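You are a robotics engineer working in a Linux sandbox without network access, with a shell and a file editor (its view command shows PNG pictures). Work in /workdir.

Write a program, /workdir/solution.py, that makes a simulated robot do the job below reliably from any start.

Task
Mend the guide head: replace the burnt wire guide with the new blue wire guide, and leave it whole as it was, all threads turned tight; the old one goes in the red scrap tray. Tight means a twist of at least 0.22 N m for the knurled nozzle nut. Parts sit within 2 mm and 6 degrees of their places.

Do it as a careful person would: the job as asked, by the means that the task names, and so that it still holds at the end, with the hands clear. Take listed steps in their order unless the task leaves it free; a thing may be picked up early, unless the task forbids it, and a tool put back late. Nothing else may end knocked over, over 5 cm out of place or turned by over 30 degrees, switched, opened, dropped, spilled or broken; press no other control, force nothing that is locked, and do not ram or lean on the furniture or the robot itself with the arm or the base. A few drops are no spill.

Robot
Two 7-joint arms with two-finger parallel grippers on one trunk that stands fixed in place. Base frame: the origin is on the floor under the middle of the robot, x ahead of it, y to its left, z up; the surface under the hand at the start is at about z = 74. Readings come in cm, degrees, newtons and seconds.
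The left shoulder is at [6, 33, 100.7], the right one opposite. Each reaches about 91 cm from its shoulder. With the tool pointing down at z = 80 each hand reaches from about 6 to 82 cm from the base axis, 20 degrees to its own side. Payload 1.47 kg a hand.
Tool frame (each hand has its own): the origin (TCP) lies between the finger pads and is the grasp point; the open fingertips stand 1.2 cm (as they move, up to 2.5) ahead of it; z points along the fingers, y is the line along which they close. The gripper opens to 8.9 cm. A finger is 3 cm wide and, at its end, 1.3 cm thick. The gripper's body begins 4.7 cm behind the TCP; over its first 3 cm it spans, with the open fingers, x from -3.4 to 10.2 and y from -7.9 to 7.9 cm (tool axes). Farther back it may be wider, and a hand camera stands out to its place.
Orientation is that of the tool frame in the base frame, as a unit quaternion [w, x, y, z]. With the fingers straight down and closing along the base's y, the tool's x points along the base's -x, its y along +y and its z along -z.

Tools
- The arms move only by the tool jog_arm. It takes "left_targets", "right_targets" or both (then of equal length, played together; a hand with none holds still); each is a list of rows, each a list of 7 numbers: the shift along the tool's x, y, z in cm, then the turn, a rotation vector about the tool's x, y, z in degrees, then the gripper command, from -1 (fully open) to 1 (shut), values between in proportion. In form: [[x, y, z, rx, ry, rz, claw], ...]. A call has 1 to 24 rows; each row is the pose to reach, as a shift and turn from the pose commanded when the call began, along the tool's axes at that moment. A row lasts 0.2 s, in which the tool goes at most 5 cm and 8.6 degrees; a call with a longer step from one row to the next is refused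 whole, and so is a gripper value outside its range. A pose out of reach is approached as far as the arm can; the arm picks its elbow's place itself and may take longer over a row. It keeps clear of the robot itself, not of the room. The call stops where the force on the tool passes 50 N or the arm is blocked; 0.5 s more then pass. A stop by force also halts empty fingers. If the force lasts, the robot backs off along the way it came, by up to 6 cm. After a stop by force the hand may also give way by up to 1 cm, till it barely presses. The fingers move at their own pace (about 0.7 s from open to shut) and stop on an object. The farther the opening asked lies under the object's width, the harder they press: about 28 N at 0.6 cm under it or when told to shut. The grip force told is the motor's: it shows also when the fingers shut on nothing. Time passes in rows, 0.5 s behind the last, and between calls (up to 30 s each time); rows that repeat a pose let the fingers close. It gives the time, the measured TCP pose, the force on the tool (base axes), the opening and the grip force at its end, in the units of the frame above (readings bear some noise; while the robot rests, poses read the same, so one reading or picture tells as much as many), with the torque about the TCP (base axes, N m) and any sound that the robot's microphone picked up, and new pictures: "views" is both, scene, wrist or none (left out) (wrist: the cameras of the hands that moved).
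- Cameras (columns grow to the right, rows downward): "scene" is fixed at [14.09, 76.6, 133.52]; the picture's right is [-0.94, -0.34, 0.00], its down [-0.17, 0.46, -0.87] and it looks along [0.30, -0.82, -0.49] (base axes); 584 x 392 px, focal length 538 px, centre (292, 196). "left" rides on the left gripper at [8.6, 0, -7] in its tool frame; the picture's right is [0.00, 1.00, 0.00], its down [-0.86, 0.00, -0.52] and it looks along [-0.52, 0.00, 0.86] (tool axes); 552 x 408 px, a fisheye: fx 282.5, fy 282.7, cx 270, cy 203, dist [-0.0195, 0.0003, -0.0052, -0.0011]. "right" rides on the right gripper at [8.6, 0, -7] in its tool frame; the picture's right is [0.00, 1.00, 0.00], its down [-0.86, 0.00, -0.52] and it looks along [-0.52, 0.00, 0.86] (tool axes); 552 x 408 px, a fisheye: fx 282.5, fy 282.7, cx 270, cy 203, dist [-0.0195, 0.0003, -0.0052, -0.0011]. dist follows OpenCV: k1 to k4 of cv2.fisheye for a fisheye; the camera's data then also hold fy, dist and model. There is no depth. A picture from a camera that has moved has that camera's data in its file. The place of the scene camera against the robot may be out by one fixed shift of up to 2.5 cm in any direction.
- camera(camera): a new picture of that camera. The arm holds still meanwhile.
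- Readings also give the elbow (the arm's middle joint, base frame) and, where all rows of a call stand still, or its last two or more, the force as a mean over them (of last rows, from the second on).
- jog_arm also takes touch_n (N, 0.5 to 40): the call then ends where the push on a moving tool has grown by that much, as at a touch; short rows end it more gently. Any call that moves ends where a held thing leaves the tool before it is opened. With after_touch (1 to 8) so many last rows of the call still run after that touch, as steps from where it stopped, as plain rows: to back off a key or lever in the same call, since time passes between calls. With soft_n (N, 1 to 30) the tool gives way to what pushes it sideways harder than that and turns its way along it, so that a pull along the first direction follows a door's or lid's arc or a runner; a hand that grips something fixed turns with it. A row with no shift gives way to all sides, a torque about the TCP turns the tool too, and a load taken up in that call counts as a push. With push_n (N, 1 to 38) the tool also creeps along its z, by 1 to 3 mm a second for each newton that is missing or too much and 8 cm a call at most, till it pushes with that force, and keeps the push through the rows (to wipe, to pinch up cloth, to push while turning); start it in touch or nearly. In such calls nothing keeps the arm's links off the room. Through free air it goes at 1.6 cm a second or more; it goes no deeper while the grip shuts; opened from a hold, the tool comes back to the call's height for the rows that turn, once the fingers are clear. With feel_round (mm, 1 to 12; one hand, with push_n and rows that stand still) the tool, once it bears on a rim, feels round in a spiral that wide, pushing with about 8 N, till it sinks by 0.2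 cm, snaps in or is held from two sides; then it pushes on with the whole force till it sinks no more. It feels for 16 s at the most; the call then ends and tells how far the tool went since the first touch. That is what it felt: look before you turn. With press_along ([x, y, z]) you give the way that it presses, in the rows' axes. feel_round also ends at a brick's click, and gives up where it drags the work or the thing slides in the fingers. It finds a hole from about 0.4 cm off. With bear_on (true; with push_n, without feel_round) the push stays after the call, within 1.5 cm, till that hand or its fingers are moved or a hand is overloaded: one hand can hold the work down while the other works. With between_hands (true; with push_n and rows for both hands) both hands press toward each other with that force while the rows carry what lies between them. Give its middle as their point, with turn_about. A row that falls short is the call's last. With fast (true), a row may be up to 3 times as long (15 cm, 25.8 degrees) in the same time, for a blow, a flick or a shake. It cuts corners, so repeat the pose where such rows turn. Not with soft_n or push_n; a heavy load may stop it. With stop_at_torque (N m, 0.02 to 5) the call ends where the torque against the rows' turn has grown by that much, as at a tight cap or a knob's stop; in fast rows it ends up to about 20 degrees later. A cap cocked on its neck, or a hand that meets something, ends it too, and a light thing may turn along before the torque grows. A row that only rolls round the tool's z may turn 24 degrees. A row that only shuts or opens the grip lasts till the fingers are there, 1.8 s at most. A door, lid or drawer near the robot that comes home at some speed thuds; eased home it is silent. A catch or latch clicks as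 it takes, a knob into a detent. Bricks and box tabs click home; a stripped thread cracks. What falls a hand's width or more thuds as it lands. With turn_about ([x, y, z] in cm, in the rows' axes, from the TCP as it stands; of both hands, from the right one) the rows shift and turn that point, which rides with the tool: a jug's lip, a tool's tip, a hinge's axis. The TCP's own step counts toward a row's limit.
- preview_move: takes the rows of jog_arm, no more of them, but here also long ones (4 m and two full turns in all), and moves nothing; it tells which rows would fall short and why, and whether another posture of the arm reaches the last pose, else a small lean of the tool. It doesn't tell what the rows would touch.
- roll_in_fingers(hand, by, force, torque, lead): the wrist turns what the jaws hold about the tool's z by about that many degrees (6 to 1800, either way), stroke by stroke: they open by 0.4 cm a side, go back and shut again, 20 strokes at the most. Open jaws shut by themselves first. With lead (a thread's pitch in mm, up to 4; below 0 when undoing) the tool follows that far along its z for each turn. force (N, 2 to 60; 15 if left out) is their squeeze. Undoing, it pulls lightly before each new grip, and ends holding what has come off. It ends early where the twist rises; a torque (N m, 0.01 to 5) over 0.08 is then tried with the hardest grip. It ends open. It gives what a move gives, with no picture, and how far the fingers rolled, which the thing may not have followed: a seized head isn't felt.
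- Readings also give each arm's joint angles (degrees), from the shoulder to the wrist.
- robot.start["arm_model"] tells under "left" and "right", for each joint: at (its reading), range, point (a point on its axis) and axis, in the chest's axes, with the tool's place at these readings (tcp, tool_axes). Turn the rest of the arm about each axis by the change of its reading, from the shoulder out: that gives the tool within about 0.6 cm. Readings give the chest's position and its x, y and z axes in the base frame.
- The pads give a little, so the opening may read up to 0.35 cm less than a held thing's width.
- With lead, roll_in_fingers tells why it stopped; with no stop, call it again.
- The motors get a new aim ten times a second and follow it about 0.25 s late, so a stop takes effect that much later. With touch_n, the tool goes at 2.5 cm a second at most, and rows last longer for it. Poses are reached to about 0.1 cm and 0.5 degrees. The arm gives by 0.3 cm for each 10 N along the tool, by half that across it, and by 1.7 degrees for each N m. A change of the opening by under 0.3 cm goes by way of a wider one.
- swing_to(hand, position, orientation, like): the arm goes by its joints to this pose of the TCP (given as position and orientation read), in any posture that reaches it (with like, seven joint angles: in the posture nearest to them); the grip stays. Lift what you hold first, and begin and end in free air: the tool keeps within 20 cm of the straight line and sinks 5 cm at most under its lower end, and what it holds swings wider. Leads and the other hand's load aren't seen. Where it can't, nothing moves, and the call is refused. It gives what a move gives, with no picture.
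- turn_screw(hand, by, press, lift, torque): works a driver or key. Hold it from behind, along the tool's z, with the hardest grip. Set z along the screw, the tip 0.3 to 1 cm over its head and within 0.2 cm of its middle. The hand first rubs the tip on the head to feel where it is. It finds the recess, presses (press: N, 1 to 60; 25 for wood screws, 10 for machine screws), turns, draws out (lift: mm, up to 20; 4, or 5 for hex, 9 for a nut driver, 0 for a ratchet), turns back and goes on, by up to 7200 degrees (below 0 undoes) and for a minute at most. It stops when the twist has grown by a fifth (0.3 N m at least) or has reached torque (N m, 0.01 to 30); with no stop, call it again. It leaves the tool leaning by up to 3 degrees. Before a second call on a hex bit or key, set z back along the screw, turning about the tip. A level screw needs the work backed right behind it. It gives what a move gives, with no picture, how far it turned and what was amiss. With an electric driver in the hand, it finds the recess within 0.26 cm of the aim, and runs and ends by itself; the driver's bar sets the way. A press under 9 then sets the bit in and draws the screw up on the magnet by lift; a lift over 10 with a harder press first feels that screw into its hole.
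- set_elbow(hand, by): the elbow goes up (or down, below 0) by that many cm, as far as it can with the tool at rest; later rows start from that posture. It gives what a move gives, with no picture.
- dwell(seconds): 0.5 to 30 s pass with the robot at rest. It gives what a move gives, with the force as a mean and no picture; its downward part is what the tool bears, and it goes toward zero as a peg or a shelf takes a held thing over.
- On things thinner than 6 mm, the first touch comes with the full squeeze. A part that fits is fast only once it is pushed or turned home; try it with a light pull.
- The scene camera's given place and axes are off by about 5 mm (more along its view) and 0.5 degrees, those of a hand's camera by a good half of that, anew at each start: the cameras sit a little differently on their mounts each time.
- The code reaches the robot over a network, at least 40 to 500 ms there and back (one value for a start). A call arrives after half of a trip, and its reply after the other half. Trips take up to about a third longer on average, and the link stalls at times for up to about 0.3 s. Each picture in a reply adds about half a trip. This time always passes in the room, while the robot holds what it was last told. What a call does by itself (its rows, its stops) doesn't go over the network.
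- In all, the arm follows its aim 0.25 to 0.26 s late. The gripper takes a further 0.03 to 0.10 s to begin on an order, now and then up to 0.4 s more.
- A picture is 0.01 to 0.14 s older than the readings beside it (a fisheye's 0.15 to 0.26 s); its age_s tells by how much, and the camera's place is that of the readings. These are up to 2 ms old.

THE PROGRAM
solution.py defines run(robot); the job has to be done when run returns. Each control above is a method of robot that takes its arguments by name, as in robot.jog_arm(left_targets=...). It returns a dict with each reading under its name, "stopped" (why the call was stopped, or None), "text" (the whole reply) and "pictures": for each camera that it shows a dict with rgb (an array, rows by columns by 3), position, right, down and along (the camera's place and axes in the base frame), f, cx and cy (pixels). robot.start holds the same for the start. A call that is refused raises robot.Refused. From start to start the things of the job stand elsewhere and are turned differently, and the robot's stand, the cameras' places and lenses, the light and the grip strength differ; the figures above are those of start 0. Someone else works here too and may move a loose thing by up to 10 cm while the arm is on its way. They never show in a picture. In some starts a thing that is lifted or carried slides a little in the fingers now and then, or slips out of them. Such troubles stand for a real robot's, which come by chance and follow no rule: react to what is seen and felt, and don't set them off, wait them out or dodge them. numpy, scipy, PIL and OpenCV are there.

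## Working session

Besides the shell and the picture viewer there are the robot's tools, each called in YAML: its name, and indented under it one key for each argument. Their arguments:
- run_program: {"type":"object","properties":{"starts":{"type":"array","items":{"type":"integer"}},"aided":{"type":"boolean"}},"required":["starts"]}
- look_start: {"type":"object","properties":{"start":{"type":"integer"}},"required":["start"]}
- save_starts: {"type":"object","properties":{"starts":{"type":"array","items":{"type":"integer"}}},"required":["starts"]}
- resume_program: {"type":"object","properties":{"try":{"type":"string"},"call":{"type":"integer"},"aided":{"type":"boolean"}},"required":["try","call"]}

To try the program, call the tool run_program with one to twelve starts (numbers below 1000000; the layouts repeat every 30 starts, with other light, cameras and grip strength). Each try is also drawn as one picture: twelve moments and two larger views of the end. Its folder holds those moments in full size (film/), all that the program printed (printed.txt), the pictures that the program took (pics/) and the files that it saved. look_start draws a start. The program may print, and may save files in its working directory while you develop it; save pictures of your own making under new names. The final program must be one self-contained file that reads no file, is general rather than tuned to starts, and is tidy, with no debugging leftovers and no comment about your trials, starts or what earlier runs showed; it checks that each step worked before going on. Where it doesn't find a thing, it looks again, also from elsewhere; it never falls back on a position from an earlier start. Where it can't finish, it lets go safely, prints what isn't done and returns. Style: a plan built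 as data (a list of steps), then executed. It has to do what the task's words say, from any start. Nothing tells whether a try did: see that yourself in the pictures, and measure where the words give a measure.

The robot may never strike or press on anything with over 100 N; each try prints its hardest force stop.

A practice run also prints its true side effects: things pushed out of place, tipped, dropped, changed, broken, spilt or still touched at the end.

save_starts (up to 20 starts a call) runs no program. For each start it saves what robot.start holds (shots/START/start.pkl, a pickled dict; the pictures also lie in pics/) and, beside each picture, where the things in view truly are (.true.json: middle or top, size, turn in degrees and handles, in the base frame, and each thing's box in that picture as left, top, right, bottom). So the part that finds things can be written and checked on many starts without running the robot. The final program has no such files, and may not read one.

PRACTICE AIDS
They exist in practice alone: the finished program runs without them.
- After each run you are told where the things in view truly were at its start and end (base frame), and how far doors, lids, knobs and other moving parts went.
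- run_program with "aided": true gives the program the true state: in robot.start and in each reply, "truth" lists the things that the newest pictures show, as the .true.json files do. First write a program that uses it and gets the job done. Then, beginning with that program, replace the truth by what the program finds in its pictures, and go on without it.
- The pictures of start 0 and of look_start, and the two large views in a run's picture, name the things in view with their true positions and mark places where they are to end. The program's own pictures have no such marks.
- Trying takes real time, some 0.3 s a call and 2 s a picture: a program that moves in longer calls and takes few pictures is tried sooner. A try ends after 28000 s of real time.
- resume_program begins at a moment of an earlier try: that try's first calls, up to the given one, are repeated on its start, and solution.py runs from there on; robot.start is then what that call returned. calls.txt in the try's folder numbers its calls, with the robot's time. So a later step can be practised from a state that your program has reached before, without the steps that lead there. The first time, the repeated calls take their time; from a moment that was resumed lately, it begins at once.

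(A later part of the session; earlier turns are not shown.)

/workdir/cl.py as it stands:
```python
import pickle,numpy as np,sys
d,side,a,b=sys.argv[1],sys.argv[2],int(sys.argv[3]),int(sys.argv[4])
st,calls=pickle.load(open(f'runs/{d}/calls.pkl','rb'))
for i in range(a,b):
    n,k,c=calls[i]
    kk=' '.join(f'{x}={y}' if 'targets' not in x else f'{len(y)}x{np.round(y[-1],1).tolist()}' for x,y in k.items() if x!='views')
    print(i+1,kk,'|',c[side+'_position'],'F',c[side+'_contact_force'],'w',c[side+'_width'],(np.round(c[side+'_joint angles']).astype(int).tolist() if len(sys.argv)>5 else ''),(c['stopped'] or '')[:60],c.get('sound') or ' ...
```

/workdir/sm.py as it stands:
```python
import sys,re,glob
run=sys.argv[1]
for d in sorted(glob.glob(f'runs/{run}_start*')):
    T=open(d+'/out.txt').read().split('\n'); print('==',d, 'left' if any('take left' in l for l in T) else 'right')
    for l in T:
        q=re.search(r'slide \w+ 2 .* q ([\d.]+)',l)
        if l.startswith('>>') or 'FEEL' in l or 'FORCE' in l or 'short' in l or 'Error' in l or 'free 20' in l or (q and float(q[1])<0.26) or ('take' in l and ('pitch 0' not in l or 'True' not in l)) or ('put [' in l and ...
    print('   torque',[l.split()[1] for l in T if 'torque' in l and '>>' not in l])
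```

run_program:
  starts: [3,11,20,27,8,10]
  aided: true

```text
start 3: the program ran to its end; ended at 1889 s after 1217 calls; force stops 0; side effects: none; picture: runs/028_start3/film.png
truly, at the start (base frame, cm): blue wire guide middle [68.6, 3.1, 76.4], turned -23.0 degrees; jet nozzle middle [67.2, -6.4, 85.3], turned -45.0 degrees; knurled nozzle nut middle [67.2, -6.4, 83.3], turned -45.0 degrees; red scrap tray top [81.7, 2.0, 75.4], turned -57.0 degrees
truly, at the end (base frame, cm): blue wire guide middle [67.2, -6.4, 82.8], turned -68.0 degrees; jet nozzle middle [67.1, -6.4, 85.3], turned -30.0 degrees; knurled nozzle nut middle [67.1, -6.4, 83.3], turned 12.0 degrees; burnt wire guide middle [81.0, 4.6, 76.4], turned -15.0 degrees; red scrap tray top [81.8, 2.0, 75.4], turned -58.0 degrees; guide head middle [67.1, -6.4, 78.9], turned -46.0 degrees; guide kit board middle [70.0, -3.5, 75.4], turned -45.0 degrees; red scrap tray middle [81.8, 2.0, 76.2], turned -58.0 degrees; guide head leaflet middle [101.5, 16.3, 87.3], turned -53.0 degrees
survey: the head is out of reach
set aside nozzle nut: the part left the fingers
scrap burnt wire guide: the part left the fingers
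scrap burnt wire guide: the part left the fingers
fit nozzle nut: the part left the fingers
fit nozzle nut: the part left the fingers
fit nozzle nut: the part left the fingers
The nut bears 0.28 N m.
Done: the new guide is in the head and the burnt one in the tray.

start 11: the program ran to its end; ended at 3438 s after 1679 calls; force stops 0; side effects: none; picture: runs/028_start11/film.png
truly, at the start (base frame, cm): blue wire guide middle [47.0, -10.8, 76.4], turned -144.0 degrees; jet nozzle middle [33.0, 8.0, 85.3], turned -90.0 degrees; knurled nozzle nut middle [33.0, 8.0, 83.3], turned -90.0 degrees; red scrap tray top [34.4, -9.0, 75.4], turned 168.0 degrees; red scrap tray middle [34.4, -9.0, 76.2], turned 168.0 degrees; guide head middle [33.0, 8.0, 78.9], turned -90.0 degrees; guide head leaflet middle [68.4, -1.7, 87.3], turned -96.0 degrees; red parts case middle [43.0, -40.5, 74.8], turned 7.0 degrees; guide kit board middle [37.0, 8.0, 75.4], turned -90.0 degrees; blue parts case middle [29.0, -41.0, 74.8], turned -8.0 degrees
truly, at the end (base frame, cm): retaining ring middle [33.0, 8.1, 83.3], turned 45.0 degrees; jet nozzle middle [33.0, 8.0, 85.3], turned -104.0 degrees; knurled nozzle nut middle [64.2, 23.3, 75.3], turned -105.0 degrees; burnt wire guide middle [32.7, -4.7, 76.8], turned 105.0 degrees; red scrap tray top [35.8, -3.9, 76.4], turned -33.0 degrees; red scrap tray middle [35.7, -4.0, 77.2], turned -33.0 degrees; guide head middle [33.0, 8.0, 78.9], turned -90.0 degrees; guide kit board middle [37.0, 8.0, 75.4], turned -90.0 degrees; blue parts case middle [29.0, -41.0, 74.8], turned -8.0 degrees; brown mailer left inner wall middle [33.1, -52.6, 74.1], turned to 0.0 degrees (shut 90.0, open 0.0); brown mailer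 left wall top middle [33.1, -55.8, 74.1], turned to 0.0 degrees (shut 90.0, open 0.0); guide head leaflet middle [68.4, -1.7, 87.3], turned -96.0 degrees; red parts case middle [43.0, -40.5, 74.8], turned 7.0 degrees; brown mailer left outer wall middle [33.1, -59.0, 74.1], turned to -0.0 degrees (shut 90.0, open 0.0); brown mailer left front ear middle [25.1, -60.0, 74.1], turned to -0.0 degrees (shut 90.0, open 0.0); brown mailer left back ear middle [41.1, -59.9, 74.1], turned to 0.0 degrees (shut 90.0, open 0.0)
truly, parts that move: brown mailer left inner wall turns from 90 (shut) to 0 (open) degrees: 0 at the start, 0 to 0 on the way, 0 at the end; brown mailer left wall top turns from 90 (shut) to 0 (open) degrees: 0 at the start, 0 to 0 on the way, 0 at the end; brown mailer left outer wall turns from 90 (shut) to 0 (open) degrees: -0 at the start, -0 to -0 on the way, -0 at the end; brown mailer left front ear turns from 90 (shut) to 0 (open) degrees: -0 at the start, -0 to -0 on the way, -0 at the end; brown mailer left back ear turns from 90 (shut) to 0 (open) degrees: 0 at the start, 0 to 0 on the way, 0 at the end; brown mailer front wall turns from 90 (shut) to 0 (open) degrees: -0 at the start, -0 to -0 on the way, -0 at the end; brown mailer left lid wing turns from 90 (shut) to 0 (open) degrees: 0 at the start, 0 to 0 on the way, 0 at the end
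set aside nozzle nut: the part left the fingers
set aside nozzle nut: something holds the hand down
set aside retaining ring: the part left the fingers
scrap burnt wire guide: the part left the fingers
scrap burnt wire guide: the red tray is not in sight
scrap burnt wire guide: the fingers touched something beside the burnt wire guide
fit blue wire guide: the blue wire guide is not where it was
fit retaining ring: the part left the fingers
fit nozzle nut: the part left the fingers
fit nozzle nut: the part left the fingers
fit nozzle nut: the part left the fingers
fit nozzle nut: the fingers cannot get at the nozzle nut
fit nozzle nut: the fingers cannot get at the nozzle nut
fit nozzle nut: the fingers cannot get at the nozzle nut
fit nozzle nut: the fingers cannot get at the nozzle nut
fit nozzle nut: the fingers cannot get at the nozzle nut
fit nozzle nut: the fingers cannot get at the nozzle nut
fit nozzle nut: the fingers cannot get at the nozzle nut
fit nozzle nut: the nozzle nut has moved
fit nozzle nut: the fingers cannot get at the nozzle nut
Not done: fit nozzle nut; tighten nozzle nut

start 20: the program ran to its end; ended at 2363 s after 921 calls; force stops 0; side effects: guide worn on the floor; picture: runs/028_start20/film.png
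truly, at the start (base frame, cm): blue wire guide middle [67.4, 3.3, 76.4], turned 34.0 degrees; jet nozzle middle [53.0, 8.0, 85.3], turned -90.0 degrees; knurled nozzle nut middle [53.0, 8.0, 83.3], turned -90.0 degrees; red scrap tray top [51.0, -9.0, 75.4], turned -90.0 degrees; red scrap tray middle [51.0, -9.0, 76.2], turned -90.0 degrees; guide head middle [53.0, 8.0, 78.9], turned -90.0 degrees; guide kit board middle [57.0, 8.0, 75.4], turned -90.0 degrees; blue parts case middle [49.0, -41.0, 74.8], turned -8.0 degrees
truly, at the end (base frame, cm): blue wire guide middle [67.4, 3.3, 76.4], turned 34.0 degrees; retaining ring middle [61.0, 20.2, 75.5], turned 15.0 degrees; jet nozzle middle [53.0, 21.0, 76.4], turned 107.0 degrees; knurled nozzle nut middle [64.6, 10.3, 76.3], turned 89.0 degrees; red scrap tray top [51.0, -9.0, 75.4], turned -90.0 degrees; guide head middle [53.0, 8.0, 78.9], turned -90.0 degrees; red scrap tray middle [51.0, -9.0, 76.2], turned -90.0 degrees; guide kit board middle [57.0, 8.0, 75.4], turned -90.0 degrees; blue parts case middle [49.0, -41.0, 74.8], turned -8.0 degrees; brown mailer left front ear middle [45.1, -60.0, 74.1], turned to -0.0 degrees (shut 90.0, open 0.0); brown mailer left inner wall middle [53.1, -52.6, 74.1], turned to 0.0 degrees (shut 90.0, open 0.0)
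truly, parts that move: brown mailer left front ear turns from 90 (shut) to 0 (open) degrees: -0 at the start, -0 to -0 on the way, -0 at the end; brown mailer left inner wall turns from 90 (shut) to 0 (open) degrees: 0 at the start, 0 to 0 on the way, 0 at the end; brown mailer left wall top turns from 90 (shut) to 0 (open) degrees: 0 at the start, 0 to 0 on the way, 0 at the end
set aside nozzle nut: the part left the fingers
set aside nozzle nut: something holds the hand down
scrap burnt wire guide: the part left the fingers
scrap burnt wire guide: the burnt wire guide is not in sight
scrap burnt wire guide: the burnt wire guide is not in sight
scrap burnt wire guide: the burnt wire guide is not in sight
scrap burnt wire guide: the burnt wire guide is not in sight
scrap burnt wire guide: the burnt wire guide is not in sight
scrap burnt wire guide: the burnt wire guide is not in sight
scrap burnt wire guide: the burnt wire guide is not in sight
scrap burnt wire guide: the burnt wire guide is not in sight
Not done: scrap burnt wire guide; fit blue wire guide; fit retaining ring; fit jet nozzle; fit nozzle nut; tighten nozzle nut

start 27: the program ran to its end; ended at 2213 s after 1236 calls; force stops 0; side effects: none; picture: runs/028_start27/film.png
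truly, at the start (base frame, cm): blue wire guide middle [54.0, -10.7, 76.4], turned 76.0 degrees; jet nozzle middle [38.0, -2.0, 85.3], turned -90.0 degrees; knurled nozzle nut middle [38.0, -2.0, 83.3], turned -90.0 degrees; red scrap tray top [51.5, -25.0, 75.4], turned -136.0 degrees; guide head middle [38.0, -2.0, 78.9], turned -90.0 degrees; guide kit board middle [42.0, -2.0, 75.4], turned -90.0 degrees; red scrap tray middle [51.5, -25.0, 76.2], turned -136.0 degrees; blue parts case middle [34.0, -51.0, 74.8], turned -8.0 degrees; red parts case middle [48.0, -50.5, 74.8], turned 7.0 degrees
truly, at the end (base frame, cm): jet nozzle middle [37.9, -1.9, 85.3], turned -98.0 degrees; knurled nozzle nut middle [37.9, -1.9, 83.3], turned 89.0 degrees; burnt wire guide middle [51.2, -24.8, 76.4], turned -123.0 degrees; red scrap tray top [51.5, -25.0, 75.4], turned -136.0 degrees; guide head middle [37.9, -1.9, 78.9], turned -91.0 degrees; guide kit board middle [42.0, -2.0, 75.4], turned -90.0 degrees; red scrap tray middle [51.5, -25.0, 76.2], turned -136.0 degrees; blue parts case middle [34.0, -51.0, 74.8], turned -8.0 degrees; red parts case middle [48.0, -50.5, 74.8], turned 7.0 degrees; brown mailer left inner wall middle [38.1, -62.6, 74.1], turned to 0.0 degrees (shut 90.0, open 0.0); brown mailer left wall top middle [38.1, -65.7, 74.1], turned to 0.0 degrees (shut 90.0, open 0.0); brown mailer left front ear middle [30.1, -70.0, 74.1], turned to -0.0 degrees (shut 90.0, open 0.0); brown mailer left outer wall middle [38.1, -69.0, 74.1], turned to -0.0 degrees (shut 90.0, open 0.0)
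truly, parts that move: brown mailer left inner wall turns from 90 (shut) to 0 (open) degrees: 0 at the start, 0 to 0 on the way, 0 at the end; brown mailer left wall top turns from 90 (shut) to 0 (open) degrees: 0 at the start, 0 to 0 on the way, 0 at the end; brown mailer left front ear turns from 90 (shut) to 0 (open) degrees: -0 at the start, -0 to -0 on the way, -0 at the end; brown mailer left outer wall turns from 90 (shut) to 0 (open) degrees: -0 at the start, -0 to -0 on the way, -0 at the end
set aside nozzle nut: the part left the fingers
set aside retaining ring: the part left the fingers
scrap burnt wire guide: the part left the fingers
scrap burnt wire guide: the red tray is not in sight
fit blue wire guide: the part left the fingers
fit nozzle nut: the part left the fingers
fit nozzle nut: the part left the fingers
fit nozzle nut: the fingers did not close on the part
fit nozzle nut: the part left the fingers
The nut bears 0.34 N m.
Done: the new guide is in the head and the burnt one in the tray.

start 8: the program ran to its end; ended at 1224 s after 724 calls; force stops 0; side effects: none; picture: runs/028_start8/film.png
truly, at the start (base frame, cm): blue wire guide middle [43.5, 8.2, 76.4], turned 17.0 degrees; jet nozzle middle [33.0, 8.0, 85.3], turned -90.0 degrees; knurled nozzle nut middle [33.0, 8.0, 83.3], turned -90.0 degrees; red scrap tray top [34.8, -8.7, 75.4], turned 30.0 degrees; red scrap tray middle [34.8, -8.7, 76.2], turned 30.0 degrees; guide head middle [33.0, 8.0, 78.9], turned -90.0 degrees; guide kit board middle [37.0, 8.0, 75.4], turned -90.0 degrees; red parts case middle [43.0, -40.5, 74.8], turned 7.0 degrees; blue parts case middle [29.0, -41.0, 74.8], turned -8.0 degrees
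truly, at the end (base frame, cm): blue wire guide middle [33.0, 7.9, 82.8], turned 25.0 degrees; jet nozzle middle [33.0, 7.9, 85.3], turned -108.0 degrees; knurled nozzle nut middle [33.0, 7.9, 83.3], turned -130.0 degrees; burnt wire guide middle [34.3, -7.4, 76.4], turned 95.0 degrees; red scrap tray top [34.8, -8.7, 75.4], turned 30.0 degrees; guide head middle [33.0, 7.9, 78.9], turned -90.0 degrees; guide kit board middle [37.0, 8.0, 75.4], turned -90.0 degrees; red scrap tray middle [34.8, -8.7, 76.2], turned 30.0 degrees; guide head leaflet middle [70.6, 7.8, 87.3], turned -87.0 degrees
truly, parts that move: brown mailer left inner wall turns from 90 (shut) to 0 (open) degrees: 0 at the start, 0 to 0 on the way, 0 at the end
set aside nozzle nut: the part left the fingers
scrap burnt wire guide: the part left the fingers
fit nozzle nut: the part left the fingers
fit nozzle nut: the part left the fingers
The nut bears 0.33 N m.
Done: the new guide is in the head and the burnt one in the tray.

start 10: the program ran to its end; ended at 1834 s after 1115 calls; force stops 0; side effects: none; picture: runs/028_start10/film.png
truly, at the start (base frame, cm): blue wire guide middle [38.4, -5.8, 76.4], turned -107.0 degrees; jet nozzle middle [33.0, 8.0, 85.3], turned -90.0 degrees; knurled nozzle nut middle [33.0, 8.0, 83.3], turned -90.0 degrees; red scrap tray top [31.0, -9.0, 75.4], turned -90.0 degrees; red scrap tray middle [31.0, -9.0, 76.2], turned -90.0 degrees; guide head middle [33.0, 8.0, 78.9], turned -90.0 degrees; guide kit board middle [37.0, 8.0, 75.4], turned -90.0 degrees
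truly, at the end (base frame, cm): blue wire guide middle [33.0, 7.9, 82.8], turned -94.0 degrees; jet nozzle middle [33.0, 7.9, 85.3], turned -96.0 degrees; knurled nozzle nut middle [33.0, 7.9, 83.3], turned -69.0 degrees; burnt wire guide middle [30.9, -9.8, 76.4], turned -100.0 degrees; red scrap tray top [31.0, -9.0, 75.4], turned -90.0 degrees; guide head middle [33.0, 7.9, 78.9], turned -92.0 degrees; guide kit board middle [37.0, 8.0, 75.4], turned -90.0 degrees; red scrap tray middle [31.0, -9.0, 76.2], turned -90.0 degrees; guide head leaflet middle [71.7, 11.7, 87.3], turned -84.0 degrees
truly, parts that move: brown mailer left inner wall turns from 90 (shut) to 0 (open) degrees: 0 at the start, 0 to 0 on the way, 0 at the end
set aside nozzle nut: the part left the fingers
set aside nozzle nut: something holds the hand down
set aside nozzle nut: something holds the hand down
set aside nozzle nut: something holds the hand down
scrap burnt wire guide: the part left the fingers
fit retaining ring: the retaining ring is not where it was
fit nozzle nut: the part left the fingers
fit nozzle nut: the part left the fingers
The nut bears 0.36 N m.
Done: the new guide is in the head and the burnt one in the tray.
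```

```bash
cd /workdir; python3 sm.py 028 | cut -c1-150
```

```text
== runs/028_start10 right
   DROP 87 nozzle nut row 0 of 21 [33.56  7.87 90.53]
>> set aside nozzle nut: the part left the fingers
  [126] put [44.51  8.   77.66] twist 200.00 pitch -0.16
>> set aside nozzle nut: something holds the hand down
  [127] put [44.52  8.   77.66] twist 199.99 pitch 0.22
  [167] put [44.51  8.   77.67] twist 200.00 pitch -0.56
>> set aside nozzle nut: something holds the hand down
  [208] put [44.49  7.99 77.65] twist 200.00 pitch -0.34
>> set aside nozzle nut: something holds the hand down
  [209] put [44.5   8.   77.66] twist 200.00 pitch 0.23
   DROP 337 burnt wire guide row 4 of 11 [31.39 -6.27 88.6 ]
>> scrap burnt wire guide: the part left the fingers
  [366] take right [31.33 -1.22 77.66] twist 319.16 pitch 0 put 0.00 False open 3.60 cost 19.67
      FEEL ROUND
    [452] slide ring 2 0.20 q 0.01 moved [0.25 0.04 0.  ] err [ 1.6  -9.45  0.  ] true tilt 0
>> fit retaining ring: the retaining ring is not where it was
   DROP 571 nozzle nut row 2 of 22 [43.3   8.1  91.97]
>> fit nozzle nut: the part left the fingers
   DROP 619 nozzle nut row 0 of 7 [34.76  8.2  91.88]
>> fit nozzle nut: the part left the fingers
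>> The nut bears 0.36 N m.
>> Done: the new guide is in the head and the burnt one in the tray.
   torque ['0.30', '0.36']
== runs/028_start11 left
   DROP 96 nozzle nut row 0 of 23 [33.43  8.07 90.85]
>> set aside nozzle nut: the part left the fingers
  [135] put [44.44  8.01 77.66] twist 200.01 pitch -0.76
>> set aside nozzle nut: something holds the hand down
  [136] put [44.45  8.02 77.68] twist 215.00 pitch 0.11
  [178] put [44.48  8.01 77.81] twist 199.99 pitch -0.64
>> set aside retaining ring: the part left the fingers
   DROP 310 burnt wire guide row 11 of 18 [34.26 -6.65 88.55]
>> scrap burnt wire guide: the part left the fingers
  [338] take right [36.21 -7.26 78.18] twist 49.04 pitch 0 put 0.00 False open 4.69 cost 40.81
>> scrap burnt wire guide: the red tray is not in sight
  [360] put [33.54 -5.39 77.85] twist 259.00 pitch 0.04
  [392] take right [33.25 -5.19 78.52] twist 79.37 pitch 0 put 0.00 False open 4.69 cost 40.72
>> scrap burnt wire guide: the fingers touched something beside the burnt wire guide
>> fit blue wire guide: the blue wire guide is not where it was
  [462] take right [ 40.95 -14.38  78.15] twist 175.99 pitch 10 put -62.00 True open 3.60 cost 0.10
  [478] put [ 41.03 -14.82  77.61] twist 122.51 pitch -62.00
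>> fit retaining ring: the part left the fingers
   DROP 677 nozzle nut row 3 of 10 [44.39  8.2  91.88]
>> fit nozzle nut: the part left the fingers
>> fit nozzle nut: the part left the fingers
   DROP 769 nozzle nut row 18 of 24 [36.81  8.4  91.92]
>> fit nozzle nut: the part left the fingers
>> fit nozzle nut: the fingers cannot get at the nozzle nut
>> fit nozzle nut: the fingers cannot get at the nozzle nut
>> fit nozzle nut: the fingers cannot get at the nozzle nut
>> fit nozzle nut: the fingers cannot get at the nozzle nut
>> fit nozzle nut: the fingers cannot get at the nozzle nut
   short 1022 can: row 11 (row 11: the arm would meet the robot's body; short by 3.0 cm and 3.0 degrees)
   short 1023 m can: row 1 (row 1: the arm would meet the robot's body; short by 0.5 cm and 0.0 degrees)
   short 1026 m can: row 1 (row 1: the arm would meet the robot's body; short by 0.2 cm and 8.0 degrees)
   short 1027 m can: row 1 (row 1: the arm would meet the robot's body; short by 0.2 cm and 8.0 degrees)
   short 1030 m can: row 1 (row 1: the arm would meet the robot's body; short by 0.1 cm and 8.0 degrees)
   short 1031 m can: row 1 (row 1: the arm would meet the robot's body; short by 0.1 cm and 8.0 degrees)
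   short 1032 m can: row 1 (row 1: the arm would meet the robot's body; short by 0.1 cm and 8.0 degrees)
   short 1033 m can: row 1 (row 1: the arm would meet the robot's body; short by 0.1 cm and 8.0 degrees)
   short 1034 m can: row 1 (row 1: the arm would meet the robot's body; short by 0.1 cm and 8.0 degrees)
   short 1035 m can: row 1 (row 1: the arm would meet the robot's body; short by 0.1 cm and 8.0 degrees)
   short 1036 m can: row 1 (row 1: the arm would meet the robot's body; short by 0.1 cm and 8.0 degrees)
   short 1037 m can: row 1 (row 1: the arm would meet the robot's body; short by 0.1 cm and 8.0 degrees)
   short 1038 m can: row 1 (row 1: the arm would meet the robot's body; short by 0.1 cm and 8.0 degrees)
   short 1039 m can: row 1 (row 1: the arm would meet the robot's body; short by 0.1 cm and 8.0 degrees)
   short 1040 m can: row 1 (row 1: the arm would meet the robot's body; short by 0.1 cm and 8.0 degrees)
   short 1041 m can: row 1 (row 1: the arm would meet the robot's body; short by 0.1 cm and 8.0 degrees)
   short 1042 m can: row 1 (row 1: the arm would meet the robot's body; short by 0.1 cm and 8.0 degrees)
   short 1043 m can: row 1 (row 1: the arm would meet the robot's body; short by 0.1 cm and 8.0 degrees)
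   short 1044 m can: row 1 (row 1: the arm would meet the robot's body; short by 0.1 cm and 8.0 degrees)
   short 1045 m can: row 1 (row 1: the arm would meet the robot's body; short by 0.1 cm and 8.0 degrees)
   short 1046 m can: row 1 (row 1: the arm would meet the robot's body; short by 0.1 cm and 8.0 degrees)
   short 1047 m can: row 1 (row 1: the arm would meet the robot's body; short by 0.1 cm and 8.0 degrees)
   short 1048 m can: row 1 (row 1: the arm would meet the robot's body; short by 0.1 cm and 8.0 degrees)
   short 1049 m can: row 1 (row 1: the arm would meet the robot's body; short by 0.1 cm and 8.0 degrees)
   short 1050 m can: row 1 (row 1: the arm would meet the robot's body; short by 0.1 cm and 8.0 degrees)
   short 1051 m can: row 1 (row 1: the arm would meet the robot's body; short by 0.1 cm and 8.0 degrees)
   short 1052 m can: row 1 (row 1: the arm would meet the robot's body; short by 0.1 cm and 8.0 degrees)
   short 1053 m can: row 1 (row 1: the arm would meet the robot's body; short by 0.1 cm and 8.0 degrees)
   short 1054 m can: row 1 (row 1: the arm would meet the robot's body; short by 0.2 cm and 8.0 degrees)
   short 1055 m can: row 1 (row 1: the arm would meet the robot's body; short by 0.1 cm and 8.0 degrees)
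>> fit nozzle nut: the fingers cannot get at the nozzle nut
   short 1058 m can: row 1 (row 1: the arm would meet the robot's body; short by 0.8 cm and 7.0 degrees)
   short 1059 m can: row 1 (row 1: the arm would meet the robot's body; short by 0.9 cm and 8.0 degrees)
   short 1060 m can: row 1 (row 1: the arm would meet the robot's body; short by 0.9 cm and 8.0 degrees)
   short 1061 m can: row 1 (row 1: the arm would meet the robot's body; short by 0.9 cm and 8.0 degrees)
   short 1062 m can: row 1 (row 1: the arm would meet the robot's body; short by 0.9 cm and 8.0 degrees)
   short 1063 m can: row 1 (row 1: the arm would meet the robot's body; short by 0.9 cm and 8.0 degrees)
>> fit nozzle nut: the fingers cannot get at the nozzle nut
   short 1183 m can: row 3 (row 3: the arm would meet the robot's body; short by 0.5 cm and 0.0 degrees)
   short 1186 m can: row 2 (row 2: the arm would meet the robot's body; short by 0.0 cm and 3.0 degrees)
   short 1187 m can: row 1 (row 1: the arm would meet the robot's body; short by 0.2 cm and 8.0 degrees)
   short 1190 m can: row 2 (row 2: the arm would meet the robot's body; short by 0.1 cm and 8.0 degrees)
   short 1191 m can: row 5 (row 5: the arm would meet the robot's body; short by 0.1 cm and 8.0 degrees)
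   short 1192 can: row 18 (row 18: the arm would meet the robot's body; short by 0.0 cm and 3.0 degrees)
   short 1193 m can: row 5 (row 5: the arm would meet the robot's body; short by 0.0 cm and 6.0 degrees)
   short 1194 m can: row 1 (row 1: the arm would meet the robot's body; short by 0.4 cm and 3.0 degrees)
  [1347] take left [31.98 14.98 78.53] twist 305.15 pitch 5 put 5.00 False open 6.00 cost 22.98
>> fit nozzle nut: the nozzle nut has moved
   short 1429 m can: row 2 (row 2: the arm would meet the robot's body; short by 0.3 cm and 0.0 degrees)
   short 1436 m can: row 3 (row 3: the arm would meet the robot's body; short by 0.0 cm and 7.0 degrees)
   short 1437 m can: row 1 (row 1: the arm would meet the robot's body; short by 0.0 cm and 7.0 degrees)
   short 1605 m can: row 8 (row 8: the arm would meet the robot's body; short by 0.5 cm and 1.0 degrees)
   short 1606 m can: row 4 (row 4: the arm would meet the robot's body; short by 0.7 cm and 1.0 degrees)
   short 1609 m can: row 1 (row 1: the arm would meet the robot's body; short by 0.1 cm and 7.0 degrees)
   short 1610 m can: row 1 (row 1: the arm would meet the robot's body; short by 0.3 cm and 8.0 degrees)
   short 1613 m can: row 1 (row 1: the arm would meet the robot's body; short by 0.1 cm and 8.0 degrees)
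   short 1614 m can: row 1 (row 1: the arm would meet the robot's body; short by 0.1 cm and 8.0 degrees)
   short 1615 m can: row 1 (row 1: the arm would meet the robot's body; short by 0.1 cm and 7.0 degrees)
   short 1616 m can: row 1 (row 1: the arm would meet the robot's body; short by 0.1 cm and 8.0 degrees)
   short 1617 m can: row 1 (row 1: the arm would meet the robot's body; short by 0.0 cm and 8.0 degrees)
   short 1618 m can: row 1 (row 1: the arm would meet the robot's body; short by 0.1 cm and 8.0 degrees)
   short 1619 m can: row 1 (row 1: the arm would meet the robot's body; short by 0.0 cm and 8.0 degrees)
   short 1620 m can: row 1 (row 1: the arm would meet the robot's body; short by 0.1 cm and 8.0 degrees)
   short 1621 m can: row 1 (row 1: the arm would meet the robot's body; short by 0.0 cm and 8.0 degrees)
   short 1622 m can: row 1 (row 1: the arm would meet the robot's body; short by 0.1 cm and 8.0 degrees)
   short 1623 m can: row 1 (row 1: the arm would meet the robot's body; short by 0.1 cm and 8.0 degrees)
   short 1624 m can: row 1 (row 1: the arm would meet the robot's body; short by 0.1 cm and 8.0 degrees)
   short 1625 m can: row 1 (row 1: the arm would meet the robot's body; short by 0.1 cm and 8.0 degrees)
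   short 1626 m can: row 1 (row 1: the arm would meet the robot's body; short by 0.1 cm and 8.0 degrees)
   short 1627 m can: row 1 (row 1: the arm would meet the robot's body; short by 0.1 cm and 8.0 degrees)
   short 1628 m can: row 1 (row 1: the arm would meet the robot's body; short by 0.1 cm and 8.0 degrees)
   short 1629 m can: row 1 (row 1: the arm would meet the robot's body; short by 0.0 cm and 8.0 degrees)
   short 1630 m can: row 1 (row 1: the arm would meet the robot's body; short by 0.1 cm and 8.0 degrees)
   short 1631 m can: row 1 (row 1: the arm would meet the robot's body; short by 0.1 cm and 8.0 degrees)
   short 1632 m can: row 1 (row 1: the arm would meet the robot's body; short by 0.1 cm and 8.0 degrees)
   short 1633 m can: row 1 (row 1: the arm would meet the robot's body; short by 0.1 cm and 8.0 degrees)
   short 1634 m can: row 1 (row 1: the arm would meet the robot's body; short by 0.1 cm and 8.0 degrees)
   short 1635 m can: row 1 (row 1: the arm would meet the robot's body; short by 0.1 cm and 8.0 degrees)
   short 1636 m can: row 1 (row 1: the arm would meet the robot's body; short by 0.1 cm and 8.0 degrees)
   short 1637 m can: row 1 (row 1: the arm would meet the robot's body; short by 0.1 cm and 8.0 degrees)
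   short 1638 m can: row 1 (row 1: the arm would meet the robot's body; short by 0.0 cm and 8.0 degrees)
>> fit nozzle nut: the fingers cannot get at the nozzle nut
>> Not done: fit nozzle nut; tighten nozzle nut
   torque []
== runs/028_start20 left
   DROP 92 nozzle nut row 0 of 7 [55.87  8.61 90.69]
>> set aside nozzle nut: the part left the fingers
  [133] put [64.48 10.43 77.75] twist 110.02 pitch -0.92
>> set aside nozzle nut: something holds the hand down
  [134] put [64.48 10.4  77.76] twist 110.05 pitch 0.45
   DROP 264 burnt wire guide row 0 of 7 [52.69  5.2  88.61]
>> scrap burnt wire guide: the part left the fingers
>> scrap burnt wire guide: the burnt wire guide is not in sight
>> scrap burnt wire guide: the burnt wire guide is not in sight
>> scrap burnt wire guide: the burnt wire guide is not in sight
>> scrap burnt wire guide: the burnt wire guide is not in sight
>> scrap burnt wire guide: the burnt wire guide is not in sight
>> scrap burnt wire guide: the burnt wire guide is not in sight
>> scrap burnt wire guide: the burnt wire guide is not in sight
>> scrap burnt wire guide: the burnt wire guide is not in sight
>> Not done: scrap burnt wire guide; fit blue wire guide; fit retaining ring; fit jet nozzle; fit nozzle nut; tighten nozzle nut
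   torque []
== runs/028_start27 left
   DROP 102 nozzle nut row 3 of 10 [47.17 -1.99 90.69]
>> set aside nozzle nut: the part left the fingers
    [154] slide nut 2 0.20 q 0.21 moved [-0.05  0.06  0.  ] err [-0.06  0.04 -0.05] true tilt 0
>> set aside retaining ring: the part left the fingers
   DROP 281 burnt wire guide row 1 of 18 [39.6  -4.59 88.7 ]
>> scrap burnt wire guide: the part left the fingers
  [309] take left [ 42.7  -18.17  77.88] twist 147.57 pitch 15 put -59.86 True open 2.79 cost 0.99
>> scrap burnt wire guide: the red tray is not in sight
  [336] put [48.32  7.3  78.08] twist 185.07 pitch -4.88
  [377] take left [50.5   6.26 78.01] twist 184.93 pitch 0 put 0.00 False open 3.60 cost 18.24
  [400] put [ 51.96 -25.51  79.27] twist 184.97 pitch -10.00
>> fit blue wire guide: the part left the fingers
  [453] take left [47.7  -7.89 77.84] twist 127.45 pitch 15 put -60.52 True open 3.60 cost -0.06
  [470] put [49.32  8.76 77.62] twist 108.04 pitch -60.52
  [522] take left [48.88  8.81 77.91] twist 303.51 pitch 15 put -59.26 True open 3.60 cost -0.61
  [536] put [49.3   8.71 77.65] twist 108.09 pitch -59.26
>> fit nozzle nut: the part left the fingers
   DROP 759 nozzle nut row 9 of 16 [39.39 -4.41 91.93]
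>> fit nozzle nut: the part left the fingers
  [788] take left [ 53.74 -16.19  79.31] twist 139.63 pitch 0 put 0.00 False open 5.87 cost 40.70
>> fit nozzle nut: the fingers did not close on the part
  [848] take left [ 54.35 -15.34  78.88] twist 47.81 pitch 0 put 0.00 False open 5.19 cost 19.51
   DROP 871 nozzle nut row 10 of 17 [49.51 -1.32 82.57]
>> fit nozzle nut: the part left the fingers
  [911] take left [50.6   2.2  77.64] twist 229.45 pitch 25 put -62.00 False open 6.00 cost 19.94
  [930] put [49.94 -0.63 78.01] twist 108.58 pitch -62.00
  [955] take left [49.07 -2.23 78.75] twist 110.11 pitch 20 put -62.00 True open 6.00 cost 3.07
  [969] put [50.23 -0.88 77.42] twist 93.60 pitch -62.00
>> The nut bears 0.34 N m.
>> Done: the new guide is in the head and the burnt one in the tray.
   torque ['0.34']
== runs/028_start3 right
>> survey: the head is out of reach
   DROP 109 nozzle nut row 3 of 10 [59.53  0.86 90.63]
>> set aside nozzle nut: the part left the fingers
    [148] slide nut 2 0.20 q 0.23 moved [ 0.   -0.03  0.  ] err [-0.04 -0.1  -0.12] true tilt 0
   DROP 229 burnt wire guide row 9 of 16 [75.26 -1.92 89.32]
>> scrap burnt wire guide: the part left the fingers
  [258] take right [74.63 -0.11 77.88] twist 170.70 pitch -15 put -15.00 False open 3.72 cost 45.14
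>> scrap burnt wire guide: the part left the fingers
  [304] take right [72.86  2.2  77.99] twist 185.86 pitch -15 put -15.00 False open 4.67 cost 42.54
  [323] put [81.08  1.47 80.14] twist 169.87 pitch -30.00
  [356] take right [70.55  7.85 79.27] twist 35.24 pitch 15 put 15.00 True open 2.90 cost -1.21
  [373] put [52.39  8.96 79.33] twist 50.36 pitch 15.00
   DROP 522 nozzle nut row 2 of 9 [63.81 -2.63 91.79]
>> fit nozzle nut: the part left the fingers
  [551] take right [60.13  0.95 78.59] twist 76.99 pitch 30 put -60.14 True open 5.99 cost -0.43
  [567] put [56.8   3.49 77.39] twist 261.08 pitch -60.14
   DROP 569 nozzle nut row 17 of 24 [57.87  2.78 93.97]
>> fit nozzle nut: the part left the fingers
  [597] take right [59.78  6.54 77.55] twist 95.57 pitch 25 put -62.00 False open 5.99 cost 19.62
  [612] put [54.27  1.13 78.04] twist 291.41 pitch -62.00
  [636] take right [54.73 -0.93 78.63] twist 108.88 pitch 0 put 0.00 False open 5.99 cost 17.15
>> fit nozzle nut: the part left the fingers
  [677] take right [55.01  0.06 78.77] twist 114.16 pitch 0 put 0.00 False open 5.99 cost 17.16
  [721] take right [57.69  2.89 78.92] twist 321.06 pitch 15 put -62.00 True open 5.18 cost 3.92
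  [737] put [52.81 -2.46 77.43] twist 291.63 pitch -62.00
>> The nut bears 0.28 N m.
>> Done: the new guide is in the head and the burnt one in the tray.
   torque ['0.28', '0.25']
== runs/028_start8 right
   DROP 96 nozzle nut row 4 of 11 [32.93 17.29 90.74]
>> set aside nozzle nut: the part left the fingers
    [135] slide nut 2 0.20 q 0.24 moved [-0.03  0.    0.  ] err [-0.05 -0.02 -0.05] true tilt 0
   DROP 220 burnt wire guide row 2 of 9 [33.71  1.64 88.62]
>> scrap burnt wire guide: the part left the fingers
  [248] take right [51.69  5.96 77.49] twist 36.08 pitch 0 put 0.00 False open 3.62 cost 39.28
  [269] put [35.02 -9.12 79.38] twist 79.45 pitch -35.00
   DROP 423 nozzle nut row 5 of 12 [36.02 10.17 91.85]
>> fit nozzle nut: the part left the fingers
  [451] take right [40.  29.4 77.9] twist 274.82 pitch 30 put -59.18 False open 6.04 cost 20.10
  [468] put [44.69 14.63 77.47] twist 123.72 pitch -59.18
   DROP 469 nozzle nut row 1 of 8 [40.02 29.57 84.48]
>> fit nozzle nut: the part left the fingers
  [501] take right [40.61 29.27 77.6 ] twist 274.36 pitch 30 put -58.77 False open 6.03 cost 20.06
  [518] put [44.84 10.48 77.99] twist 123.76 pitch -58.77
  [543] take right [44.45 12.59 78.5 ] twist 125.17 pitch 30 put -59.40 True open 5.99 cost -0.31
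  [558] put [48.24 12.77 77.47] twist 124.07 pitch -59.40
      FEEL ROUND
>> The nut bears 0.33 N m.
>> Done: the new guide is in the head and the burnt one in the tray.
   torque ['0.33']
```

View /workdir/runs/028_start11/film.png

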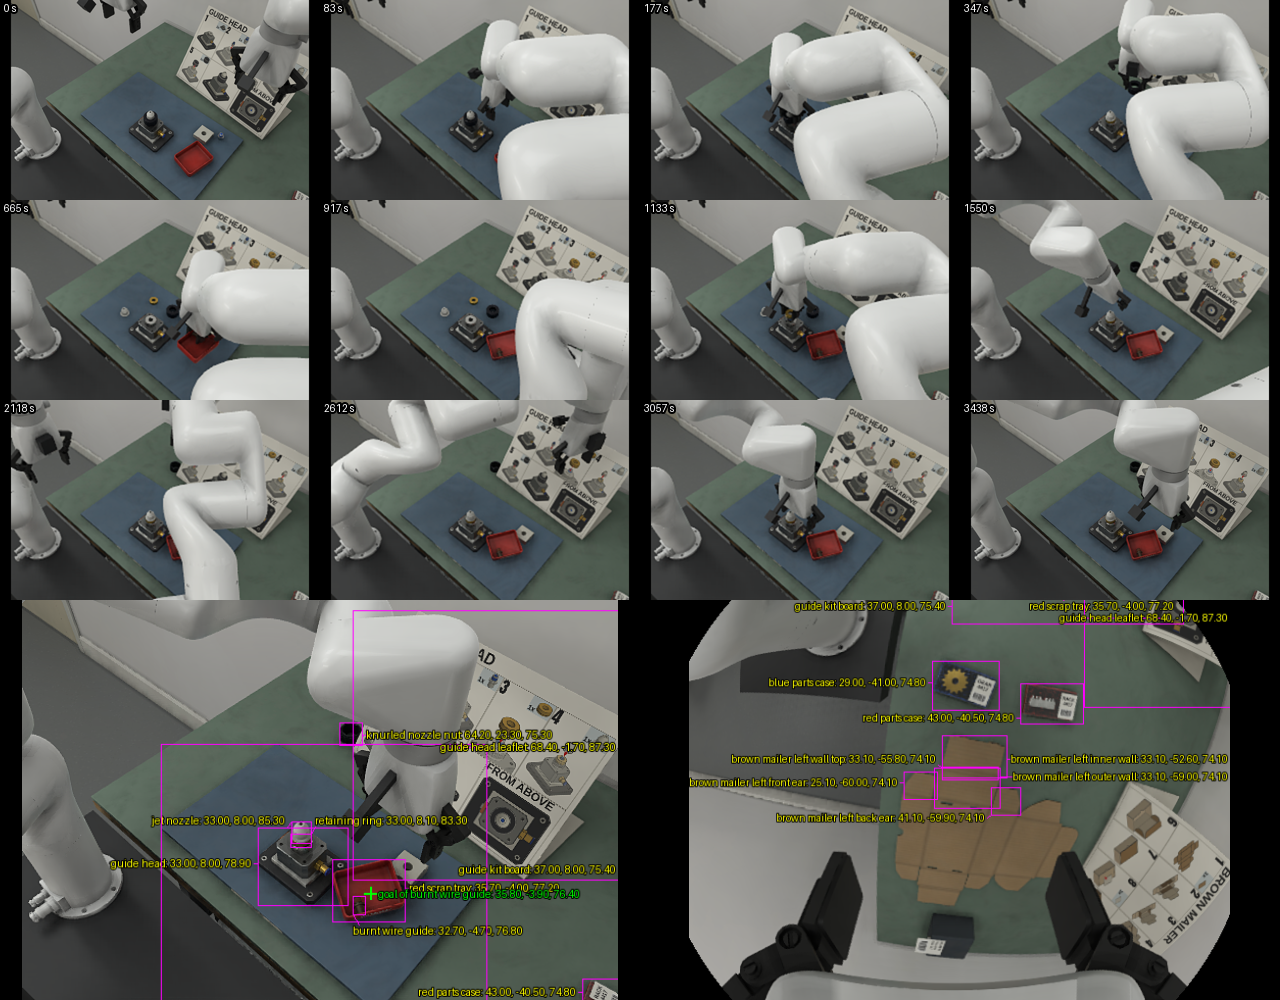

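```bash
cd /workdir && sed -n '/DROP 87/,/set_aside right jet/p' runs/028_start10/out.txt | cut -c1-170; python3 cl.py 028_start10 right 122 132 | cut -c1-200;  python3 cl.py 028_start10 right 165 171 | cut -c1-200; python3 cl.py 028_start10 right 206 214 | cut -c1-200
```

```text
   DROP 87 nozzle nut row 0 of 21 [33.56  7.87 90.53]
>> set aside nozzle nut: the part left the fingers
[89] t 178.60 recover right 
[92] t 184.10 survey right
    spot 0.69 [33.2   7.8  74.95] 0
    [102] head [33.    8.   74.95] 0.05 moved [-0.21  0.2   0.  ] n 27
    tray [31.   -9.13 74.95] 90.00 [31.0, -9.0, 76.2]
[102] t 205.50 set_aside right nozzle nut
[102] t 205.50 locate right nozzle nut
    [102] free 40 q 0.54 at [32.98  8.   83.59] tilt 1 err [-0.02  0.   -0.11] true tilt 0 dt 2.87
    [114] free 25 q 0.61 at [33.    8.01 83.66] tilt 1 err [ 0.    0.01 -0.04] true tilt 0 dt 3.35
  [114] take right [33.    8.01 85.13] twist 50.01 pitch 0 put -0.16 True open 6.10 cost -1.00
    [118] slide nut 2 1.50 q 0.62 moved [-0.02 -0.03  0.  ] err [-0.01 -0.02 -0.04] true tilt 0
    [121] slide nut 2 0.20 q 0.47 moved [-0.02  0.01  0.  ] err [-0.03 -0.   -0.04] true tilt 0
    hold [-0.01  0.    2.71] w 4.45
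  [126] put [44.51  8.   77.66] twist 200.00 pitch -0.16
>> set aside nozzle nut: something holds the hand down
[127] t 255.70 recover right 
  [127] put [44.52  8.   77.66] twist 199.99 pitch 0.22
[133] t 264.60 survey right
    spot 0.65 [33.    8.   74.95] -2
    [143] head [33.    7.99 74.95] 0.08 moved [ 0. -0.  0.] n 27
    tray [31.   -9.13 74.95] 90.00 [31.0, -9.0, 76.2]
[143] t 281.80 set_aside right nozzle nut
[143] t 281.80 locate right nozzle nut
    [143] free 40 q 0.55 at [33.02  7.99 83.56] tilt 1 err [ 0.02 -0.01 -0.14] true tilt 0 dt 2.62
    [155] free 25 q 0.60 at [33.01  8.   83.67] tilt 1 err [ 0.01 -0.   -0.03] true tilt 0 dt 3.59
  [155] take right [33.01  7.99 85.14] twist 50.01 pitch 0 put -0.56 True open 6.10 cost -1.00
    [159] slide nut 2 1.50 q 0.64 moved [-0.03  0.    0.  ] err [-0.02 -0.   -0.03] true tilt 0
    [162] slide nut 2 0.20 q 0.52 moved [ 0.05 -0.01  0.  ] err [ 0.02 -0.02 -0.03] true tilt 0
    hold [-0.03  0.    2.72] w 4.44
  [167] put [44.51  8.   77.67] twist 200.00 pitch -0.56
>> set aside nozzle nut: something holds the hand down
[168] t 332.80 recover right 
  [168] put [44.52  8.   77.69] twist 199.99 pitch 0.00
[174] t 341.70 survey right
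    spot 0.68 [33.1   7.79 74.95] 0
    [184] head [32.99  8.   74.95] 0.05 moved [-0.11  0.2   0.  ] n 27
    tray [30.99 -9.13 74.95] 90.00 [31.0, -9.0, 76.2]
[184] t 358.60 set_aside right nozzle nut
[184] t 358.60 locate right nozzle nut
    [184] free 40 q 0.57 at [32.98  7.98 83.55] tilt 0 err [-0.02 -0.02 -0.15] true tilt 0 dt 1.79
    [196] free 25 q 0.60 at [33.    7.99 83.67] tilt 1 err [-0.   -0.01 -0.03] true tilt 0 dt 3.08
  [196] take right [33.    7.98 85.13] twist 50.01 pitch 0 put -0.34 True open 6.10 cost -1.00
    [200] slide nut 2 1.50 q 0.62 moved [-0.02  0.    0.  ] err [-0.02 -0.01 -0.03] true tilt 0
    [203] slide nut 2 0.20 q 0.50 moved [ 0.02 -0.01  0.  ] err [-0.   -0.03 -0.03] true tilt 0
    hold [-0.    0.    2.69] w 4.44
  [208] put [44.49  7.99 77.65] twist 200.00 pitch -0.34
>> set aside nozzle nut: something holds the hand down
[209] t 408.10 recover right 
  [209] put [44.5   8.   77.66] twist 200.00 pitch 0.23
    [232] free 25 q 0.77 at [44.47  7.99 76.24] tilt 0 err [-0.03 -0.01 -0.06] true tilt 0 dt 2.89
[235] t 464.10 survey right
    spot 0.82 [32.99  8.   74.95] -2
    [248] head [32.99  8.01 74.95] 0.10 moved [-0.01  0.01  0.  ] n 32
    tray [30.99 -9.12 74.95] 90.00 [31.0, -9.0, 76.2]
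[248] t 487.90 set_aside right nozzle nut
  [248] take right [44.47  7.99 77.65] twist 200.00 pitch 0 put 0.00 True open 6.10 cost -2.62
    [255] slide nut 2 1.50 q 0.66 moved [-0.03 -0.03  0.  ] err [-0.06 -0.04 -0.12] true tilt 0
    [258] slide nut 2 0.20 q 0.49 moved [-0.07  0.01  0.  ] err [-0.13 -0.03 -0.12] true tilt 0
    hold [-0.01  0.    2.72] w 4.44
  [263] put [44.5   8.01 77.68] twist 200.00 pitch 0.00
[269] t 530.40 set_aside right jet nozzle
123 2x[0.1, 0.0, -0.0, 0.0, -0.5, -0.1, -0.4] | [32.91, 8.0, 85.19] F [-0.4, -1.0, -0.4] w 6.11   
124 2x[-0.1, -0.0, 0.1, 0.2, 0.0, -0.1, -0.4] | [32.96, 8.02, 85.16] F [0.1, -0.3, -0.6] w 6.11   
125 1x[0.0, 0.0, 0.0, 0.0, 0.0, 0.0, 1.0] | [32.95, 8.01, 85.14] F [0.1, -0.4, -0.1] w 4.45   
126 2x[0.0, 0.0, 0.0, 0.0, 0.0, 0.0, 1.0] | [32.95, 8.01, 85.14] F [0.9, 0.7, 0.5] w 4.45   
127 9x[-0.0, -0.0, -2.5, -0.2, -0.0, 0.0, 1.0] touch_n=7 | [32.95, 8.01, 85.14] F [1.2, 0.1, 0.2] w 4.45  stopped in row 3 (right hand): the force on the tool changed 
128 9x[-0.0, -0.0, -2.5, -0.2, -0.0, 0.0, 1.0] touch_n=7 | [32.95, 8.01, 85.12] F [0.4, 0.7, -0.5] w 4.45  stopped in row 3 (right hand): the force on the tool changed 
129 22x[0.0, 0.0, 6.6, -0.2, -0.0, 0.0, 1.0] touch_n=3 | [32.96, 8.01, 85.12] F [0.4, -1.2, 0.2] w 4.45  stopped in row 2 (right hand): the force on the tool changed 
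130 1x[0.0, 0.0, 0.0, 0.0, 0.0, 0.0, -0.4] | [32.96, 8.01, 85.13] F [-0.6, 0.2, 0.9] w 6.14   
131 9x[-0.0, -0.0, -2.5, -0.2, -0.0, 0.0, -0.4] touch_n=7 | [33.01, 7.99, 87.62] F [0.1, -0.4, 0.6] w 6.14   
132 5x[0.0, 0.1, -11.3, 0.3, -0.2, -0.0, -0.4] | [32.82, 8.17, 99.0] F [-0.2, 0.2, 0.2] w 6.14   
166 1x[0.0, 0.0, 0.0, 0.0, 0.0, 0.0, 1.0] | [33.0, 7.97, 85.16] F [-0.2, 0.1, -0.5] w 4.44   
167 2x[0.0, 0.0, 0.0, 0.0, 0.0, 0.0, 1.0] | [33.0, 7.97, 85.16] F [0.5, -0.1, 0.6] w 4.44   
168 9x[-0.0, 0.0, -2.5, 0.1, -0.0, -0.0, 1.0] touch_n=7 | [33.0, 7.97, 85.16] F [-0.2, -0.6, -0.3] w 4.44  stopped in row 3 (right hand): the force on the tool changed 
169 9x[0.0, 0.0, -2.5, 0.0, 0.0, -0.0, 1.0] touch_n=7 | [33.0, 7.97, 85.16] F [-0.3, -0.8, -0.8] w 4.44  stopped in row 2 (right hand): the force on the tool changed 
170 22x[0.0, -0.0, 6.4, 0.1, -0.0, -0.0, 1.0] touch_n=3 | [33.0, 7.97, 85.16] F [-0.1, -0.4, -0.1] w 4.44  stopped in row 2 (right hand): the force on the tool changed 
171 1x[0.0, 0.0, 0.0, 0.0, 0.0, 0.0, -0.4] | [33.0, 7.97, 85.16] F [-0.2, 0.4, -0.2] w 6.12   
207 1x[0.0, 0.0, 0.0, 0.0, 0.0, 0.0, 1.0] | [32.99, 7.99, 85.13] F [0.1, -0.4, -0.2] w 4.44   
208 2x[0.0, 0.0, 0.0, 0.0, 0.0, 0.0, 1.0] | [32.99, 7.99, 85.13] F [-0.7, 0.2, 0.5] w 4.44   
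209 9x[-0.0, -0.0, -2.5, -0.0, -0.0, 0.0, 1.0] touch_n=7 | [32.99, 7.99, 85.13] F [-0.1, -0.3, 0.5] w 4.44  stopped in row 3 (right hand): the force on the tool changed 
210 9x[-0.0, -0.0, -2.5, -0.0, -0.0, 0.0, 1.0] touch_n=7 | [33.07, 8.0, 87.64] F [0.4, 0.3, -1.1] w 4.44   
211 3x[0.1, -0.0, -3.0, -0.0, -0.0, 0.0, 1.0] | [32.94, 7.98, 90.71] F [-0.8, -0.4, -1.7] w 4.44   
212 21x[-11.5, -1.3, 0.1, 0.6, 0.0, 159.7, 1.0] | [44.48, 8.05, 90.62] F [0.6, -0.1, -1.0] w 4.44   
213 22x[0.1, 0.0, 10.7, 0.0, 0.2, 0.1, 1.0] touch_n=4 | [44.58, 7.93, 79.91] F [0.3, 0.1, -0.9] w 4.44   
214 2x[-0.0, -0.1, 1.0, -0.1, -0.1, 0.2, 1.0] touch_n=4 | [44.51, 8.09, 79.02] F [-0.2, 0.4, -1.0] w 4.44   
```

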